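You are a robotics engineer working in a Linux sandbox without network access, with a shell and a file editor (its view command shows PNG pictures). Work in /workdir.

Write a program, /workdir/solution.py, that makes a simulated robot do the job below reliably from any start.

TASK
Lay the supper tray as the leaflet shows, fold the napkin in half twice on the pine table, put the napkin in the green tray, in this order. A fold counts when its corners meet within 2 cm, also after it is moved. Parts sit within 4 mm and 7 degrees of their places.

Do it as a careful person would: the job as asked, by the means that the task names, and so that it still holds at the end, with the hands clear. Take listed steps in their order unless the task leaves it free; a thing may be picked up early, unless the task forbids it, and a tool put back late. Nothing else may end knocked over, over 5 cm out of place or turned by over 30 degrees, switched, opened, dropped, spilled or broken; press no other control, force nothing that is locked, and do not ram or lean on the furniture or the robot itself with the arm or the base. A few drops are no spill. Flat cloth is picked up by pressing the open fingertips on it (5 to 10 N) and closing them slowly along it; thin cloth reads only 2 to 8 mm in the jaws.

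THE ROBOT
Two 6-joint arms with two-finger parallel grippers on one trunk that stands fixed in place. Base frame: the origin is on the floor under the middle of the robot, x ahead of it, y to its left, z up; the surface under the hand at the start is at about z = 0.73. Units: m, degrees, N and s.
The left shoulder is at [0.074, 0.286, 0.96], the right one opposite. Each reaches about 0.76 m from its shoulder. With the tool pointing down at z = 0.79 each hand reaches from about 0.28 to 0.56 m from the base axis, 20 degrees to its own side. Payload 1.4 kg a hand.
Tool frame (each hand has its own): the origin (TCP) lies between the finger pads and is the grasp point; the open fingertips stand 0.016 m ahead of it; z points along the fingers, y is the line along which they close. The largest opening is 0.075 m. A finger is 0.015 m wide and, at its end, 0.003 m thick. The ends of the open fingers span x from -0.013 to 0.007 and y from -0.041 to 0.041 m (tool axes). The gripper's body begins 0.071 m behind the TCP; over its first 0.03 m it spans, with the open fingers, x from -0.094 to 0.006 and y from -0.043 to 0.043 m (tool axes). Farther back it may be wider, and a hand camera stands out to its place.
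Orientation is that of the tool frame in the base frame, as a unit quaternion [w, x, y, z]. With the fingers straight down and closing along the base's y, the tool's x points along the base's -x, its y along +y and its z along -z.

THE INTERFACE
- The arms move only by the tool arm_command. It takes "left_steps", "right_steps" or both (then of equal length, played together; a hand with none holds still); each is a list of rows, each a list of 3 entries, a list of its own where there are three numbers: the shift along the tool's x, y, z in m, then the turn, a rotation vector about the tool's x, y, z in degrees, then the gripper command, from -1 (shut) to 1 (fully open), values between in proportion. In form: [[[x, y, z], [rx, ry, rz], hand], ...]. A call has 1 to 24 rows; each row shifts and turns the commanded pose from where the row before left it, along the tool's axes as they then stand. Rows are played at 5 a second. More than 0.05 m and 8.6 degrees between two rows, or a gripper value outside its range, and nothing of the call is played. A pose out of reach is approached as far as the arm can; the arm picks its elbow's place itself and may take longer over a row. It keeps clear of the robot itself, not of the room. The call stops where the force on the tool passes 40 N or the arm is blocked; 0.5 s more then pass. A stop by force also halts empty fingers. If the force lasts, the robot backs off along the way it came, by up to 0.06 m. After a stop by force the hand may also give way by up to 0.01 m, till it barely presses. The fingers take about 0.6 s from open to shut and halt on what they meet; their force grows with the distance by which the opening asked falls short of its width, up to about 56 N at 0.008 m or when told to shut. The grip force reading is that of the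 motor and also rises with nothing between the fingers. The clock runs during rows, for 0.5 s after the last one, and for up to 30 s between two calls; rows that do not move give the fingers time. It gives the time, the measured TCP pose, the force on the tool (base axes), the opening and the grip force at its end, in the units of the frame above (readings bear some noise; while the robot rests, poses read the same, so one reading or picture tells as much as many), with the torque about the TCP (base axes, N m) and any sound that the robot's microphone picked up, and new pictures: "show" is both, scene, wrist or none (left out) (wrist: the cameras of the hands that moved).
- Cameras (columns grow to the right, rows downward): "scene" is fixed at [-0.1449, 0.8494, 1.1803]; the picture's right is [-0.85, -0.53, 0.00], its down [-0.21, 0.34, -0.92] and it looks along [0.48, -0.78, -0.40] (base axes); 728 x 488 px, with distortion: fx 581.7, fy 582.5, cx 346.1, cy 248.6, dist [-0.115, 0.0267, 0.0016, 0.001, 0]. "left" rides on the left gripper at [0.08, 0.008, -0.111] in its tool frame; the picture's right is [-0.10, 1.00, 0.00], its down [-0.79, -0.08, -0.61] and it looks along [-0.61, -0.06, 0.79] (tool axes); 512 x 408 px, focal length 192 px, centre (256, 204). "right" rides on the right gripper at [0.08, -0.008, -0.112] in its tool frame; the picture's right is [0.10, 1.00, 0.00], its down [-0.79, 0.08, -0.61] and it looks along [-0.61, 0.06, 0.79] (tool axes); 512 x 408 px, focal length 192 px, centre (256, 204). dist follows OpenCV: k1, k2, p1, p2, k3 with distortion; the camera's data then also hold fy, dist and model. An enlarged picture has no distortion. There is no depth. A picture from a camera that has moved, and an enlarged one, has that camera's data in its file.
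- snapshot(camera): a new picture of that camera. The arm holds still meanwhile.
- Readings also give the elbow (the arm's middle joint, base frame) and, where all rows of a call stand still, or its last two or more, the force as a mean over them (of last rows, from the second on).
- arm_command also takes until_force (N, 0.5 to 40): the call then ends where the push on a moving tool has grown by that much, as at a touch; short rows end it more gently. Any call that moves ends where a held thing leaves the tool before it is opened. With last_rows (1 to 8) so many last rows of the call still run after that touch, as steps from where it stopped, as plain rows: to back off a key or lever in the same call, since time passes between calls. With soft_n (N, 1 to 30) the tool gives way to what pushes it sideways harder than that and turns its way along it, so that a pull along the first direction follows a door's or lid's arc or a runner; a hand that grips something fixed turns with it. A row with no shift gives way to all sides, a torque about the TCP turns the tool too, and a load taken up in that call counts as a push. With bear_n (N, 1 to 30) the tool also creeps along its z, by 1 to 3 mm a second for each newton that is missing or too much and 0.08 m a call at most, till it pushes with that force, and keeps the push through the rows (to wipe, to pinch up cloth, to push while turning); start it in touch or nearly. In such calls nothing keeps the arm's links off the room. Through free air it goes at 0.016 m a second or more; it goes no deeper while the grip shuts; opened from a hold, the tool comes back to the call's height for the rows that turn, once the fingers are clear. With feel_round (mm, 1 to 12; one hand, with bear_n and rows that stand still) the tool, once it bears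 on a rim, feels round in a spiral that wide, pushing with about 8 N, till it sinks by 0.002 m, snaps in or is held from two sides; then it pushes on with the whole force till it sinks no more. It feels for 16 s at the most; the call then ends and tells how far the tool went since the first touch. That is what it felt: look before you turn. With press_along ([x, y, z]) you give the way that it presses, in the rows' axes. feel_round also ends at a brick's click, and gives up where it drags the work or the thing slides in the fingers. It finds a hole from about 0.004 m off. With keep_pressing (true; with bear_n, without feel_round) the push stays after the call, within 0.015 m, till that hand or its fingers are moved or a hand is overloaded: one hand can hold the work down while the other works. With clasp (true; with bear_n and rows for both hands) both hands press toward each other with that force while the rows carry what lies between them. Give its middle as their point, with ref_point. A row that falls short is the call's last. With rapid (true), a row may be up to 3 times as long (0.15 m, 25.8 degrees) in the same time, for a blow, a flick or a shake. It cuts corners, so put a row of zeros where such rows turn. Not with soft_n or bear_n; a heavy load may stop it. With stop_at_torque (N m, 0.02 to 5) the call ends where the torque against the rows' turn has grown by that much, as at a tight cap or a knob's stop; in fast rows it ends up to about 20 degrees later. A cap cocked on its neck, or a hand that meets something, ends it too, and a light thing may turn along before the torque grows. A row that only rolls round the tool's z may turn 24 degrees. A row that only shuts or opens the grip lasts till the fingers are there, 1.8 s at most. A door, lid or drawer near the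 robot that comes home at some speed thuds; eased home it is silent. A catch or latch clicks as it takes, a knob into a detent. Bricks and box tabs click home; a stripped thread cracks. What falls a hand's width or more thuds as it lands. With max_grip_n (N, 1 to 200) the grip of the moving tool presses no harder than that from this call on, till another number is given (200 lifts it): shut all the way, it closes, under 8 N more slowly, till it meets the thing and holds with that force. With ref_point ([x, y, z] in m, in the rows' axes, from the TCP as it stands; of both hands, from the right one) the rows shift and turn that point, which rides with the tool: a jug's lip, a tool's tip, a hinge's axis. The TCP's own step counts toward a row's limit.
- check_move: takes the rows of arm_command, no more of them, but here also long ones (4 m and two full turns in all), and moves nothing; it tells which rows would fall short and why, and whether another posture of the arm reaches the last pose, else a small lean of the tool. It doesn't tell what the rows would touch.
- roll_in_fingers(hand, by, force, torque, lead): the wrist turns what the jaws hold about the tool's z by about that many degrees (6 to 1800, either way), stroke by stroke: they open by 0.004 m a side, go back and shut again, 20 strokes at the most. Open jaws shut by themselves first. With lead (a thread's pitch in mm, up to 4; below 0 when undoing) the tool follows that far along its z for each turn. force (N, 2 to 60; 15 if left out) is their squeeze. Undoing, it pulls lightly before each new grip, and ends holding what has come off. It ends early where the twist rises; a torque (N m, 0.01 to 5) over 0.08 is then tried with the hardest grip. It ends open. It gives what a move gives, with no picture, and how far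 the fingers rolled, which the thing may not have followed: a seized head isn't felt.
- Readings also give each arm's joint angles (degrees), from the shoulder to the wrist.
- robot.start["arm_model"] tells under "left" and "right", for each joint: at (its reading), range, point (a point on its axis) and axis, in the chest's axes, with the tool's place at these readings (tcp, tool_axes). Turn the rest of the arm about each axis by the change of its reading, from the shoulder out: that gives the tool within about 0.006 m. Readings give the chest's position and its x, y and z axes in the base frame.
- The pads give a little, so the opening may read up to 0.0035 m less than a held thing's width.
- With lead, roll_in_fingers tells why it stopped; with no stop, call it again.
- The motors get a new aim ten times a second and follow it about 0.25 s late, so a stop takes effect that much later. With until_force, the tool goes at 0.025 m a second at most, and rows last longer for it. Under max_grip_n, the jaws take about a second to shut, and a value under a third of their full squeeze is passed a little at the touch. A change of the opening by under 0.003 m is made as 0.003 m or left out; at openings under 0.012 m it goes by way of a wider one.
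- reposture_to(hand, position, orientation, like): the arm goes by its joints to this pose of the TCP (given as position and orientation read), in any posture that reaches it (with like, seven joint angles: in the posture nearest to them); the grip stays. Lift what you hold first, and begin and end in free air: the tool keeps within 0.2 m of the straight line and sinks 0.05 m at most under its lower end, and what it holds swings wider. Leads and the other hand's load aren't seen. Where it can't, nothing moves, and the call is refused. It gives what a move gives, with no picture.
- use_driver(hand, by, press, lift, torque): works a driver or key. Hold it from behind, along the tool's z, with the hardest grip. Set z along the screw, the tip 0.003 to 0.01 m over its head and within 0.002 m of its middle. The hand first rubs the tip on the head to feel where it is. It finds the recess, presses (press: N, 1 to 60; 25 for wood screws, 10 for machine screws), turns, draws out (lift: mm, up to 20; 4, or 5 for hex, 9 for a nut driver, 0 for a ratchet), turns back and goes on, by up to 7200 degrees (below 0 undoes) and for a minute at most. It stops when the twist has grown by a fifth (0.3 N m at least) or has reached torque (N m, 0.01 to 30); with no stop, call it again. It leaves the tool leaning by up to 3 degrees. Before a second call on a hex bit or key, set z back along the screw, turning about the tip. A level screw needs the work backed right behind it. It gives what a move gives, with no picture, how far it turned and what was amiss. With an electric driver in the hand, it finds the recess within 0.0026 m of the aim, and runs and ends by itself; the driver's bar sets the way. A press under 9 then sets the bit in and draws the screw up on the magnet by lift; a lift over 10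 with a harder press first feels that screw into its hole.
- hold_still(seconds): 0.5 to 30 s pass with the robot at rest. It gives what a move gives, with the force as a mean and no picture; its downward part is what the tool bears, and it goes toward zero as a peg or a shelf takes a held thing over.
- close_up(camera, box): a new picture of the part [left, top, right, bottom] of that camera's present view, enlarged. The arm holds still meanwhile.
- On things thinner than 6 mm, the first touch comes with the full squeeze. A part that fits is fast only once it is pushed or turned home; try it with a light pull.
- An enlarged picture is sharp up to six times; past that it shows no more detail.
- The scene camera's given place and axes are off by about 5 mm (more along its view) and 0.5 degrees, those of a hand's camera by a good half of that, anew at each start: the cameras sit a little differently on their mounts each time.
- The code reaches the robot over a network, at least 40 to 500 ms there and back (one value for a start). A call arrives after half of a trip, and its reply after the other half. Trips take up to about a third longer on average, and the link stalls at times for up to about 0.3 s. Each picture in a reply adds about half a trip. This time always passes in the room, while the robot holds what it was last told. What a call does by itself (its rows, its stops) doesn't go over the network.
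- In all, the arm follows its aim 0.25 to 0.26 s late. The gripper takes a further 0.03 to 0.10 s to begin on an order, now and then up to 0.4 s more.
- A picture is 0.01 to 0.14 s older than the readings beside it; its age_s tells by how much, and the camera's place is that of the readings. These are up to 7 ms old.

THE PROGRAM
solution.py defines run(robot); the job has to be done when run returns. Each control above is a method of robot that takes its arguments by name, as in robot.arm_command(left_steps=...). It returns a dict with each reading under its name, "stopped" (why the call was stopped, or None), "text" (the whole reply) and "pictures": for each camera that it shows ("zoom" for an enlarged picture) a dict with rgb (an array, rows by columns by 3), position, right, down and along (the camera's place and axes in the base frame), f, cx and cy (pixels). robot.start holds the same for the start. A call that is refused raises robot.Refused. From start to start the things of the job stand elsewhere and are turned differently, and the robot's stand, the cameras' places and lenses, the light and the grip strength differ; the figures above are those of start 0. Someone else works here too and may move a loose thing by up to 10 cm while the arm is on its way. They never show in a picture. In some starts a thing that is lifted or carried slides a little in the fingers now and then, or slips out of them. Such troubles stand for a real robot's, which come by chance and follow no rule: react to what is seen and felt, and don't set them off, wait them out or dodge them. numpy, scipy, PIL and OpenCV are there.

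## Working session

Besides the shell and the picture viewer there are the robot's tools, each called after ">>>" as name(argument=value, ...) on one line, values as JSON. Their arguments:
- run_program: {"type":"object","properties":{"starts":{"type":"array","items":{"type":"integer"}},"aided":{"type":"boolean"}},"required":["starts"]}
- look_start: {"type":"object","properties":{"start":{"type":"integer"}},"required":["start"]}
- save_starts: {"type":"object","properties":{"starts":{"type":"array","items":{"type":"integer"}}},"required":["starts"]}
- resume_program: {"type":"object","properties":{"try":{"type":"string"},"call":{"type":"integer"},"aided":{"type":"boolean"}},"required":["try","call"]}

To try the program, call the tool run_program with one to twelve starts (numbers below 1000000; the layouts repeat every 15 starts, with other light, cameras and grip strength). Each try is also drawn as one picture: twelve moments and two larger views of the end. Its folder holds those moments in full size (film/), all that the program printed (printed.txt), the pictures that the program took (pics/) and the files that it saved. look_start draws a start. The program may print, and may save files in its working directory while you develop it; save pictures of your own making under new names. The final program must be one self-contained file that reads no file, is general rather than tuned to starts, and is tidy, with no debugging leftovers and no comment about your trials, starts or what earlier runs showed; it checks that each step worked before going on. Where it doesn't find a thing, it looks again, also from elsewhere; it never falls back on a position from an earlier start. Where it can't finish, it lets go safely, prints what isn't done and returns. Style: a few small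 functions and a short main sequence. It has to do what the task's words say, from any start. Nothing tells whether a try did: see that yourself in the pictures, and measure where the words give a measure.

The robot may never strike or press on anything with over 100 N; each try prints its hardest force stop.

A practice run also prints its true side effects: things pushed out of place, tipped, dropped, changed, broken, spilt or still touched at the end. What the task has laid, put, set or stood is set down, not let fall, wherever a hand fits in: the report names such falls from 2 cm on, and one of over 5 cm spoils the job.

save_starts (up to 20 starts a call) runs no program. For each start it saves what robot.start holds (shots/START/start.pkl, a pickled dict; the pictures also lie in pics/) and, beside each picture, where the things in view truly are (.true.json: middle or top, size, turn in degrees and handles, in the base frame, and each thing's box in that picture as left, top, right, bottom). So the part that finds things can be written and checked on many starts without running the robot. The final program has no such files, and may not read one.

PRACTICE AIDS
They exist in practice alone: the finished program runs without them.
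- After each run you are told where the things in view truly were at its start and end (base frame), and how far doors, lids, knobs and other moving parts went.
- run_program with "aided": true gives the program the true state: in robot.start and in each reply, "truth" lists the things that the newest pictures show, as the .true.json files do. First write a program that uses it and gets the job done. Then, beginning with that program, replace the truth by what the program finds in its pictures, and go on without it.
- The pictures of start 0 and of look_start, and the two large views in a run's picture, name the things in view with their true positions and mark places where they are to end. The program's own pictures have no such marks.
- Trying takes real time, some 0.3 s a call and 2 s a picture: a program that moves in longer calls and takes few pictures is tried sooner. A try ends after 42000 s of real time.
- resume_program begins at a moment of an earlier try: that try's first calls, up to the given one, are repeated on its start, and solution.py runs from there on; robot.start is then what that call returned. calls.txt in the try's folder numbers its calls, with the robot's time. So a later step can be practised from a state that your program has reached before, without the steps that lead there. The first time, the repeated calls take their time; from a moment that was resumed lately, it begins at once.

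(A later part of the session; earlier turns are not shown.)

View /workdir/dev/m1.jpg

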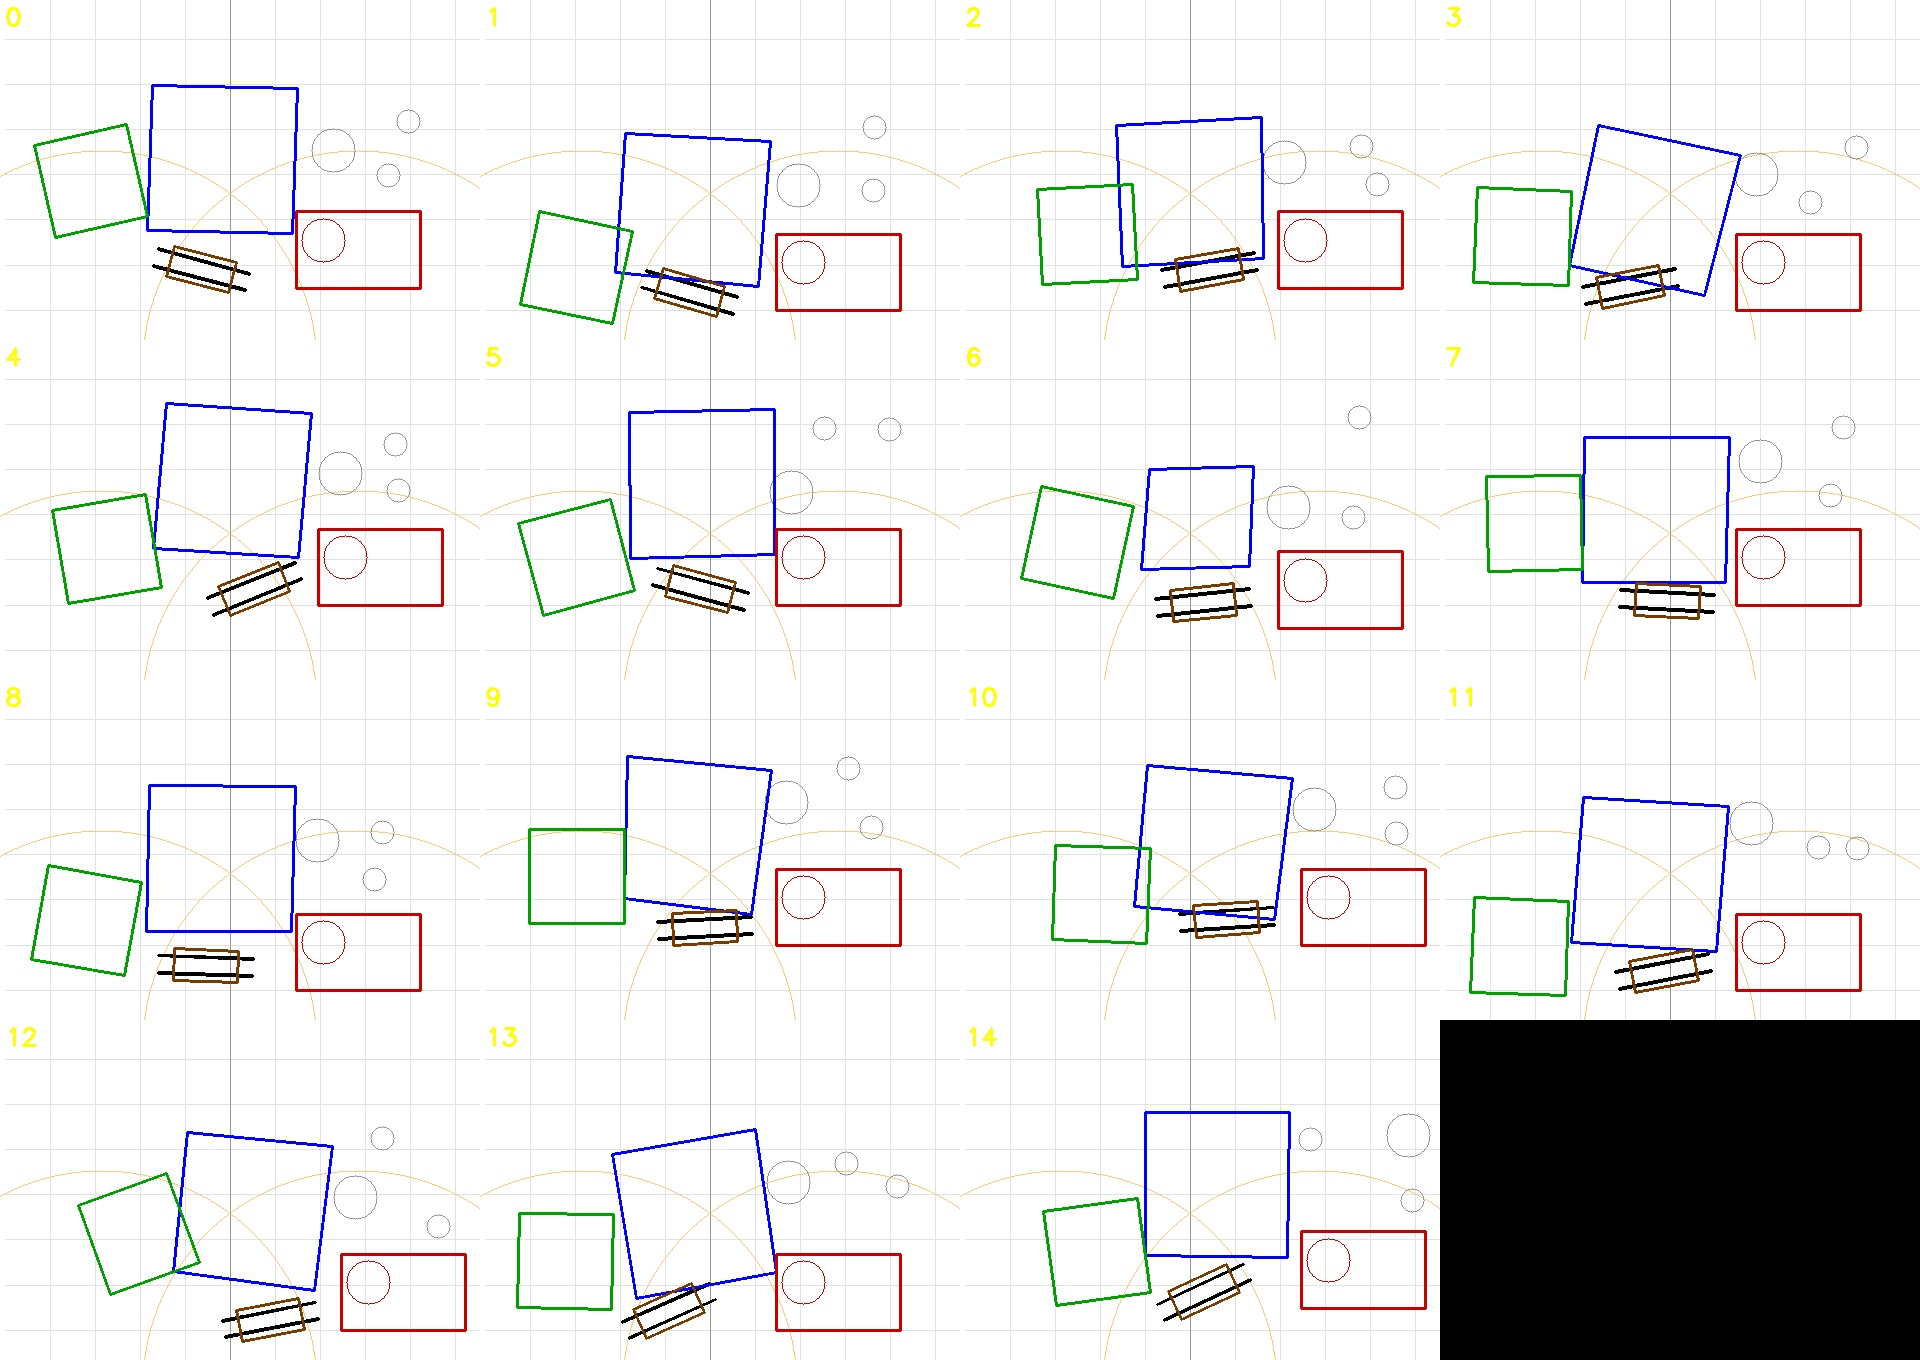

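```bash
cd /workdir; ls; ls dev src runs
```

```text
dev
pics
runs
shots
solution.py
src
start0
dev:
build.py
cal1.pkl
cal1.py
cal2.py
cal3.pkl
cal3.py
cal4.py
cal5.py
cl.py
col.py
cs.py
cs.sh
e1.py
e10.py
e10b.py
e11.py
e11b.py
e12.py
e12b.py
e2.py
e3.py
e4.py
e5.py
e6.py
e7.py
e8.py
e9.py
ed.py
head.py
lib0.py
m1.jpg
m2.jpg
mont.py
near.py
o.txt
off.py
show.py
show2.py
sum.sh
t.py
t10.py
t11.py
t2.py
t20.py
t21.py
t22.py
t3.py
t4.py
t5.py
t6.py
t7.py
t8.py
t9.py
tr.py

runs:
002_start8
003_start4
003_start5
004_start15
004_start23
004_start26
005_start13
006_start30
006_start34
006_start35
006_start37
006_start38
006_start41
007_start30
007_start31
007_start32
007_start37
007_start38
007_start41
008_start30
008_start35
008_start37
008_start38
008_start39
008_start41
009_start45
009_start50
009_start51
009_start53
009_start56
009_start59
010_start53
010_start59
011_start56
012_start45
012_start46
012_start49
012_start52
012_start54
012_start56
012_start57
012_start58
013_start30
013_start35
013_start37
013_start38
013_start41
014_start30
014_start35
014_start37
014_start38
014_start45
014_start50
014_start52
014_start53
015_start30
015_start35
015_start37
015_start38
015_start45
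015_start50
015_start52
015_start53
016_start30
016_start37
016_start38
016_start45
016_start52
016_start53
018_start30
018_start37
018_start38
018_start45
018_start52
018_start53
018_start60
018_start67
018_start68
019_start30
019_start37
019_start38
019_start45
019_start50
019_start52
019_start53
019_start60

src:
a_base.py
b_models.py
c_seeing.py
d_moving.py
e_survey.py
f_finding.py
g_laying.py
```

```bash
cd /workdir; cat dev/cl.py; cat dev/e12b.py; cat dev/head.py; cat dev/build.py
```

```text
flat=lambda p:A([p[0],p[1],TABLE])
X,Y=np.eye(3)[:2]
def least_tilt(arm,points,yaw,lo=0):
    for tilt in range(lo,51,5):
        if all(arm.room(tips_at(p,pointing(yaw,tilt)))>15 for p in points): return tilt
    raise Failed('no tilt')
def lean(R,d,a): return turn(np.cross(d,UP)*np.radians(a))@R
def leaned(arm,p,R,d,lo=0):
    for a in (*range(lo,61,5),*range(lo,-40,-5)):
        t=tips_at(p,lean(R,d,a))
        if arm.room(t)>10: return t
    raise Failed('no lean')
def finger_at(p,R,side,w):
    return tips_at(p-R[:,1]*np.sign(R[:,1]@side)*w/2,R)
_move=move
def move(paths,**k):
    try: return _move(paths,**k)
    except Failed as e:
        if 'held thing' not in str(e) or min(a.opening for a in paths)<.0005: raise
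        print('HELD again',[round(a.opening*1e3,1) for a in paths]); return _move({a:p[-1:] for a,p in paths.items()},**k)
def lift(aa,h=.06,**k): move({a:[shifted(a.tool(),UP*h)] for a in aa},step=.015,**k)
def tips(aa):
    for a in aa: a.robot.close_up(camera=a.hand,box=[126,70,386,278])
def hover(G,w):
    x=move({a:[shifted(g,UP*.055)] for a,g in G.items()},opening=w,show='wrist')
    for a in G:
        v=View(a,x['pictures'][a.hand])
        for nm in TRAYS: fit(v,nm,.007)
def pinch(G,w,F=9,n=10,hs=(.025,.011),show='none'):
    arms=list(G)
    for h in hs: steer({a:shifted(g,UP*h) for a,g in G.items()})
    o=dict(bear_n=F,press_along=(-arms[0].tool()[2,:3]).tolist())
    grip(arms,w,7,**o,max_grip_n=200)
    for a in arms: d=difference(G[a],a.tool()); print('touch',(d[:3]*1e3).round(1),np.degrees(d[3:]).round(1))
    for _ in range(3):
        x=grip(arms,0,n,**o,show=show)
        if not x['stopped']: break
        for a in arms: a.asked=a.opening
        n=2+int(arms[0].opening/.006)
    for a in arms: d=difference(G[a],a.tool()); print('touch1',(d[:3]*1e3).round(1),np.degrees(d[3:]).round(1))
    print('HELD',[round(a.opening*1e3,1) for a in arms])
    if min(a.opening for a in arms)<.0004: raise Failed('empty')
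def scoop(E,s,m=.012,thick=.0013,F=5,n=8,TH=0):
    arms=list(E); w=s+m
    def P(a,k):
        e,nn,R=E[a]; return finger_at(e+nn*(m-w*k),lean(R,-nn,np.degrees(thick/w)+TH*k**3),nn,w*(1-k))
    hover({a:P(a,0) for a in arms},w)
    for h in(.025,.01): steer({a:shifted(P(a,0),UP*h) for a in arms})
    o=dict(bear_n=F,press_along=(-arms[0].tool()[2,:3]).tolist())
    grip(arms,w,7,**o,max_grip_n=200); tips(arms)
    for _ in range(3):
        k0=max(0,1-max(a.opening for a in arms)/w)
        x=play({a:[(advanced(a.aim,difference(P(a,k0),P(a,k))),w*(1-k)) for k in np.linspace(k0,1,2+int(n*(1-k0)))[1:]] for a in arms},**o)
        if not x['stopped']: break
    tips(arms)
    print('HELD',[round(a.opening*1e3,1) for a in arms])
    if min(a.opening for a in arms)<.0004: raise Failed('empty')
def begin(r,bowl=1):
    est=Estimate(); arms=[Arm(r,h,est) for h in HANDS]; r.arms=arms
    survey(arms); left,right=arms
    if bowl:
        move({left:[lookout(.33,.4,.93,0,0)]}); search(right,list(VESSELS)); lay(right,'rice bowl')
        travel(right,lookout(.36,-.2,.88,80,10),WIDE); move({left:[lookout(.36,.22,.88,-80,10)]})
    W=est.where('tray')@np.linalg.inv(flat_pose(*r.T['supper tray']['centre'][:2]))
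    def nap(tag=''):
        t=r.T['napkin']; C=A(t['own_corners']); print('  napkin',tag,t['own_corners'],t['top_z'],t['lies_open'],'d',[round(np.linalg.norm(C[i]-C[j])*1e3) for i,j in((0,3),(1,2),(0,1),(2,3),(0,2),(1,3))]); return apply(W,C)
    k={198:30,-1846:35,-712:37,173:38,-3108:45,-880:50,-590:52,2134:53,-113: 60, 111: 67, 174: 68, 30: 75, 434: 82, 185: 83}.get(round(r.start['pictures']['scene']['position'][0]*1e4))
    return est,arms,nap,k

def tip(a): return apply(a.tool(),[0,0,TIP])
def ease(arms,h=.002):
    z={a:tip(a)[2]+h for a in arms}; st=.012
    for _ in range(12):
        low=[a for a in arms if tip(a)[2]<z[a]]
        if not low: break
        play({a:[(shifted(a.aim,UP*st),a.asked)] for a in low}); st=.005
    print('eased',_,[round((tip(a)[2]-TABLE)*1e3,1) for a in arms])
def pinch2(G,w,F,rest,nap):
    arms=list(G)
    for h in(.025,.011): steer({a:shifted(g,UP*h) for a,g in G.items()})
    o=dict(bear_n=F,press_along=(-arms[0].tool()[2,:3]).tolist())
    grip(arms,w,7,**o,max_grip_n=200); grip(arms,rest,7,**o); nap('gather')
    ease(arms); nap('eased'); grip(arms,0,4,show='wrist')
    print('HELD',[round(a.opening*1e3,1) for a in arms])
    if min(a.opening for a in arms)<.0004: raise Failed('empty')
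def green_edge(est): return apply(est.where('green tray'),np.c_[rectangle(.102,.102),np.zeros(4)])[:,1].min()
def fold1(arms,nap,w1=.056,F1=8,rest=.02,IN=.015):
    left,right=arms; sg={left:1,right:-1}; est=left.estimate
    C=nap(); ml,mr=flat((C[1]+C[2])/2),flat((C[0]+C[3])/2); u=unit(ml-mr); d=np.cross(u,UP); c=(ml+mr)/2
    p={a:c+sg[a]*u*(.161-IN) for a in arms}
    tilt=max(least_tilt(a,[p[a]+UP*.06],yaw_of(-sg[a]*u),5) for a in arms)
    R={a:pointing(yaw_of(-sg[a]*u),tilt) for a in arms}; G={a:tips_at(p[a],R[a]) for a in arms}
    hover(G,w1); pinch2(G,w1,F1,rest,nap); C=nap('pinched')
    print('asym',[round(((C[i]+C[j])/2-tip(a))@d*2e3) for a,i,j in((left,1,2),(right,0,3))])
    move({a:[shifted(a.tool(),UP*.04),leaned(a,p[a]+UP*.175,R[a],d)] for a in arms},step=.02)
    xf=est.where('tray')[0,3]+.10; yc=green_edge(est)-.035-.161
    R={a:pointing(-sg[a]*90,tilt) for a in arms}
    at=lambda a,s,h,lo=0:leaned(a,A([xf+s,yc+sg[a]*(.161-IN),TABLE+h]),R[a],X,lo)
    far=min(.25,.70-xf); print('xf',xf,yc,far)
    move({a:[at(a,far,.165,40)] for a in arms},step=.02); nap('hang1')
    move({a:[at(a,far-.01,.15,40),at(a,.10,.10,40),at(a,.03,.03,40),at(a,0,.012,40)] for a in arms},step=.02)
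    move({a:[at(a,-.003,.016,40)] for a in arms},opening=.02); move({a:[at(a,-.04,.06,40)] for a in arms},step=.015)
    return nap('FOLD1')
def scoop2(a,e,nn,R,s,m,F,cap,thick=.0022,n=8):
    w=s+m
    def P(k): return finger_at(e+nn*(m-w*k),lean(R,-nn,min(cap,np.degrees(thick/(w*(1-k)+.003)))),nn,w*(1-k))
    hover({a:P(0)},w)
    for h in(.025,.01): steer({a:shifted(P(0),UP*h)})
    o=dict(bear_n=F,press_along=(-a.tool()[2,:3]).tolist())
    grip([a],w,7,**o,max_grip_n=200); tips([a])
    for _ in range(3):
        k0=max(0,1-a.opening/w)
        x=play({a:[(advanced(a.aim,difference(P(k0),P(k))),w*(1-k)) for k in np.linspace(k0,1,2+int(n*(1-k0)))[1:]]},**o)
        if not x['stopped']: break
    dd=difference(P(1),a.tool()); print('drift',(dd[:3]*1e3).round(1),np.degrees(dd[3:]).round(1))
    tips([a]); print('HELD',round(a.opening*1e3,1))
def main(r):
    est,arms,nap,k=begin(r); left,right=arms
    w1,F1,rest,s,F2,thick,gx,LE,LC={30:(.056,10,.02,.045,5,.0022,.07,20,45),37:(.06,14,.024,.045,10,.0022,.07,20,45),38:(.056,10,.02,.045,16,.0022,.06,0,35),45:(.06,14,.024,.048,10,.0035,.06,35,35),
      52:(.056,8,.018,.048,5,.0035,.07,35,55),53:(.06,10,.026,.042,10,.0035,.07,10,55),60:(.062,18,.024,.045,16,.0035,.065,10,45),50:(.06,10,.02,.045,10,.003,.065,30,45)}[k]
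    print('LAY',w1,F1,rest,s,F2,thick,gx,LE,LC)
    C=fold1(arms,nap,w1,F1,rest)
    el,er=flat((C[1]+C[2])/2),flat((C[0]+C[3])/2); u=unit(el-er); d=np.cross(u,UP); e=el-d*gx
    move({left:[lookout(e[0]-.1,e[1]-.05,.88,0,10)],right:[lookout(.30,-.33,.93,30,0)]},opening=WIDE,show='wrist')
    tilt=least_tilt(left,[e+UP*.06-u*.045],yaw_of(d),10); R=pointing(yaw_of(d),tilt); print('tilt',tilt)
    for it in range(3):
        scoop2(left,e,u,R,s,.014,F2,10,thick+it*.001); lift([left],.06); move({left:[tips_at(e-u*s+UP*.05,R)]}); tips([left]); C=nap('scooped')
        if min(C[1,2],C[2,2])>.745 and left.opening>.0005: break
        print('HELD not both'); move({left:[tips_at(e-u*s+UP*.012,R)]}); grip([left],.03,2); lift([left],.05); C=nap('again'); e=flat(C[1])-d*gx
    else: raise Failed('no scoop')
    L=.161-s; f=A([min(e[0],.52),green_edge(est)-.085,TABLE])
    move({left:[leaned(left,f+Y*(L-.035)+UP*.085,R,-Y)]},step=.012); C=nap('towed')
    er=flat((C[0]+C[3])/2); u=unit(flat(tip(left))+d*gx-er); d=np.cross(u,UP); R=pointing(yaw_of(d),tilt); g=er-d*gx; f=g+u*.159
    at=lambda a,lo=0:leaned(left,f+u*L*np.cos(np.radians(a))+UP*(L*np.sin(np.radians(a))+.003),R,-u,lo)
    move({left:[at(a) for a in(55,72,90)]},step=.012,show='wrist'); scene_zoom(f+UP*.05,.17); C=nap('half')
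    g=flat((C[0]+C[3])/2)-d*gx
    Rf=leaned(left,g-u*.02+UP*.03,R,-u,LE)[:3,:3]; print('lean',round(np.degrees(np.arcsin(-Rf[:,2]@u))))
    pt=lambda b,h,w=0:finger_at(g+u*b+UP*h,Rf,u,w)
    move({left:[pt(s+.06,L*.85),pt(s+.02,.055),pt(s+.004,.018)]},step=.012,show='wrist'); scene_zoom(g+u*.06,.14); nap('down')
    w=.02; move({left:[pt(s+.008,.011,w)]},opening=w,step=.006); nap('open')
    move({left:[pt(-.01,.011,w)]},step=.008); print('tipz',apply(left.tool(),[[0,w/2,TIP],[0,-w/2,TIP]])[:,2]-TABLE)
    move({left:[pt(0,.05),leaned(left,f+UP*.10-d*.01,R,d)]},step=.02,opening=WIDE); v=glance(left); scene_zoom(g+u*.08,.14); C=nap('FOLD2')
    for nm in TRAYS: fit(v,nm,.007)
    P=GRID[from_above(v,TABLE+.008)['blue']]-(g+d*(gx-.08))[:2]; b=P@u[:2]; b=b[(abs(P@d[:2])<.012)&(b<.22)&(b>0)].max(); print('edge',b)
    e=g+d*(gx-.08)+u*b; Rc=lean(R,-u,LC); w=.035
    pt=lambda b,h,w=0:finger_at(e+u*b+UP*h,Rc,u,w)
    move({left:[pt(.012,.05,w)]},opening=w); steer({left:pt(.012,.02,w)}); steer({left:pt(.012,.008,w)})
    o=dict(bear_n=2,press_along=(-left.tool()[2,:3]).tolist()); grip([left],w,5,**o)
    play({left:[(shifted(left.aim,-u*.026*k/5),w) for k in range(1,6)]},**o); tips([left]); nap('under')
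    play({left:[(advanced(left.aim,difference(pt(0,0,w),pt(0,0,q))),q) for q in np.linspace(w,0,7)[1:]]},**o); tips([left]); print('HELD',round(left.opening*1e3,1)); nap('held')
    if left.opening<.0004: raise Failed('empty')
    lift([left],.05)
    green=est.where('green tray'); g=green[:3,1]; R2=pointing(yaw_of(g)-90,tilt)
    to=lambda s,h,lo=LC:leaned(left,green[:3,3]+g*s+UP*h,R2,-g,lo)
    move({left:[to(-.14,.075),to(-.07,.065),to(0,.055),to(.068,.04,30)]},step=.012); scene_zoom(green[:3,3]+UP*.02,.16); nap('mid')
    move({left:[to(.074,.025,25)]},step=.012)
    grip([left],.016,2); move({left:[to(.1,.07,25)]},step=.015)
    move({left:[leaned(left,green[:3,3]+[-.03,0,.17],pointing(0),X)]},opening=WIDE,show='wrist'); scene_zoom(green[:3,3],.14); nap('TRAY')


# ================================================================ dev harness
import sys, pickle, time, traceback, base64, zlib
np.set_printoptions(linewidth=200, suppress=True, precision=4)
A = np.array
class Rec:
    def __init__(s, robot):
        s.r = robot; s.start = robot.start; s.Refused = robot.Refused; s.log = [('start', {}, robot.start, None)]; s.last = dict(robot.start); s.arms = []; s.T = {}; s.note(robot.start); s.extra = {}
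    def note(s, r):
        st = [t for t in r.get('truth') or [] if t['name'] == 'long chopstick']
        if st: s.T['sticks'] = st
        for t in r.get('truth') or []: s.T[t['name']] = t
    def state(s):
        if not s.arms: return None
        e = s.arms[0].estimate
        return pickle.dumps((e.__dict__, [{k: v for k, v in a.__dict__.items() if k not in ('robot', 'estimate', 'chain')} for a in s.arms], s.extra))
    def __getattr__(s, n):
        def f(**k):
            st = s.state()
            r = getattr(s.r, n)(**k); s.last.update(r); s.note(r)
            q = dict(r); q['pictures'] = {c: {**p, 'rgb': cv2.imencode('.png', p['rgb'])[1].ravel()} for c, p in (r.get('pictures') or {}).items()}
            s.log.append((n, k, q, st))
            o = {a: b for a, b in k.items() if not a.endswith('_steps')}
            if 't' in r and n != 'snapshot':
                print('#%d t=%.1f' % (len(s.log) - 1, r['t']), o or '', r.get('stopped') or '', *['%s%d %s F%s o=%.1f g=%.0f' % (h[0], len(k[h + '_steps']), np.round(r[h + '_position'], 3), r[h + '_force'], r[h + '_opening'] * 1e3, r[h + '_grip_force']) for h in HANDS if h + '_steps' in k])
            elif n == 'check_move': 'fall short' in r['text'] and print('#%d' % (len(s.log) - 1), r['text'][:110])
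            else: print('#%d' % (len(s.log) - 1), n, o)
            return r
        return f
REC = [None]
def TRACE(kind, *a):
    if kind == 'fit':
        view, name, mean, points, pixels, found, matched, res = a
        d = difference(view.arm.tool(), view.arm.tool(mean=mean)); e = view.arm.estimate
        print('   fit', view.arm.hand[0], name, len(found), int(found.sum()), int(matched), round(float(np.median(abs(res))), 2), 'arm', np.round(d[:3] * 1e3, 1), np.round(np.degrees(d[3:]), 1), 'at', np.round(e.get(name, mean)[:3], 4), np.round(np.degrees(e.get(name, mean)[3:]), 1))
    elif kind == 'arms': REC[0].arms = a[0]
    elif kind == 'picture': a[0].robot.snapshot(camera=a[0].hand); TRACE('error', *a)
    elif kind == 'error':
        arm, n = a; e = arm.estimate; T = REC[0].T
        if 'supper tray' not in T: return
        tr = T['supper tray']; W = np.linalg.inv(flat_pose(*tr['centre'][:2], TABLE, tr['yaw'] + 90)); L = np.linalg.inv(e.where('tray')) @ e.where(n)
        h = VESSELS[n].height / 2 if n in VESSELS else 0; c = apply(L, [0, 0, h])
        t = T[n] if n in VESSELS else min(T['sticks'], key=lambda t: np.linalg.norm(apply(W, t['centre']) - c))
        print('   ERR', n, 'est-true', np.round((c - apply(W, t['centre'])) * 1e3, 1), 'true-place', np.round((apply(W, t['centre']) - PLACES[n] - UP * h) * 1e3, 1), 'tilt', round(lean_of(L), 1), t.get('tilt'), 'yaw', round(yaw_of(L[:3, 0]), 1), t.get('yaw'))
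    elif kind == 'scene': scene_zoom(*a)
    elif kind == 'truth':
        for n in a:
            t = REC[0].T.get(n)
            for t in (t if isinstance(t, list) else [t] if t else []): print('   TRUTH', n, {k: v for k, v in t.items() if k not in ('name', 'box', 'size', 'corners')})
    else: print('  ', kind, *a)
def scene_zoom(p, w):
    r = REC[0]; c = r.start['pictures']['scene']; d = A(p) - c['position']
    x, y = d @ c['right'] / (d @ c['along']), d @ c['down'] / (d @ c['along']); s = 1 + c['dist'][0] * (x * x + y * y)
    u = A([c['f'] * x * s + c['cx'], c['f'] * y * s + c['cy']]); h = w * c['f'] / np.linalg.norm(d); H, W = c['rgb'].shape[:2]
    try: r.close_up(camera='scene', box=[int(max(0, u[0] - h)), int(max(0, u[1] - h * .67)), int(min(W, u[0] + h)), int(min(H, u[1] + h * .67))])
    except r.Refused as e: print(e)
def restore(rec, blob):
    start, state = pickle.loads(zlib.decompress(base64.b64decode(blob))); now = rec.start; rec.start = start
    e, arms_state, rec.extra = pickle.loads(state); est = Estimate(); arms = [Arm(rec, h, est) for h in HANDS]; est.__dict__.update(e)
    for a, d in zip(arms, arms_state): a.__dict__.update(d)
    rec.arms = arms
    return arms
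_run = globals().get('run')
def run(robot):
    sys.stdout = open('out.txt', 'w', buffering=1)
    rec = REC[0] = Rec(robot); t0 = time.time(); c0 = time.process_time()
    try: (globals().get('main') or _run)(rec)
    except Exception: traceback.print_exc(file=sys.stdout)
    finally: pickle.dump(rec.log, open('log.pkl', 'wb')); print('wall', time.time() - t0, 'cpu', time.process_time() - c0)
"""build.py [exp.py] [RUN CALL] | final  -> solution.py ; RUN CALL embeds the state after that call as BLOB"""
import sys,glob,pickle,zlib,base64,numpy as np
src=''.join(open(f).read() for f in sorted(glob.glob('/workdir/src/*.py')))
a=sys.argv[1:]
if a==['final']: out=''.join(l for l in src.splitlines(True) if not l.rstrip().endswith('# DEV')).rstrip()+'\n'
else:
    out=src+open('/workdir/dev/head.py').read()
    if len(a)>1:
        log=pickle.load(open(f'/workdir/runs/{a[1]}/log.pkl','rb')); st=log[int(a[2])+1][3]
        s=dict(pickle.load(open(f'/workdir/runs/{a[3]}/log.pkl','rb'))[0][2] if len(a)>3 else log[0][2])
        s['pictures']={c:{**p,'rgb':np.zeros_like(p['rgb'])} for c,p in s['pictures'].items()}
        out+='\nBLOB=%r\n'%base64.b64encode(zlib.compress(pickle.dumps((s,st)))).decode()
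    if a: out+=open('/workdir/dev/'+a[0]).read()
compile(out,'solution.py','exec'); open('/workdir/solution.py','w').write(out); print(len(out.splitlines()),'lines')
```

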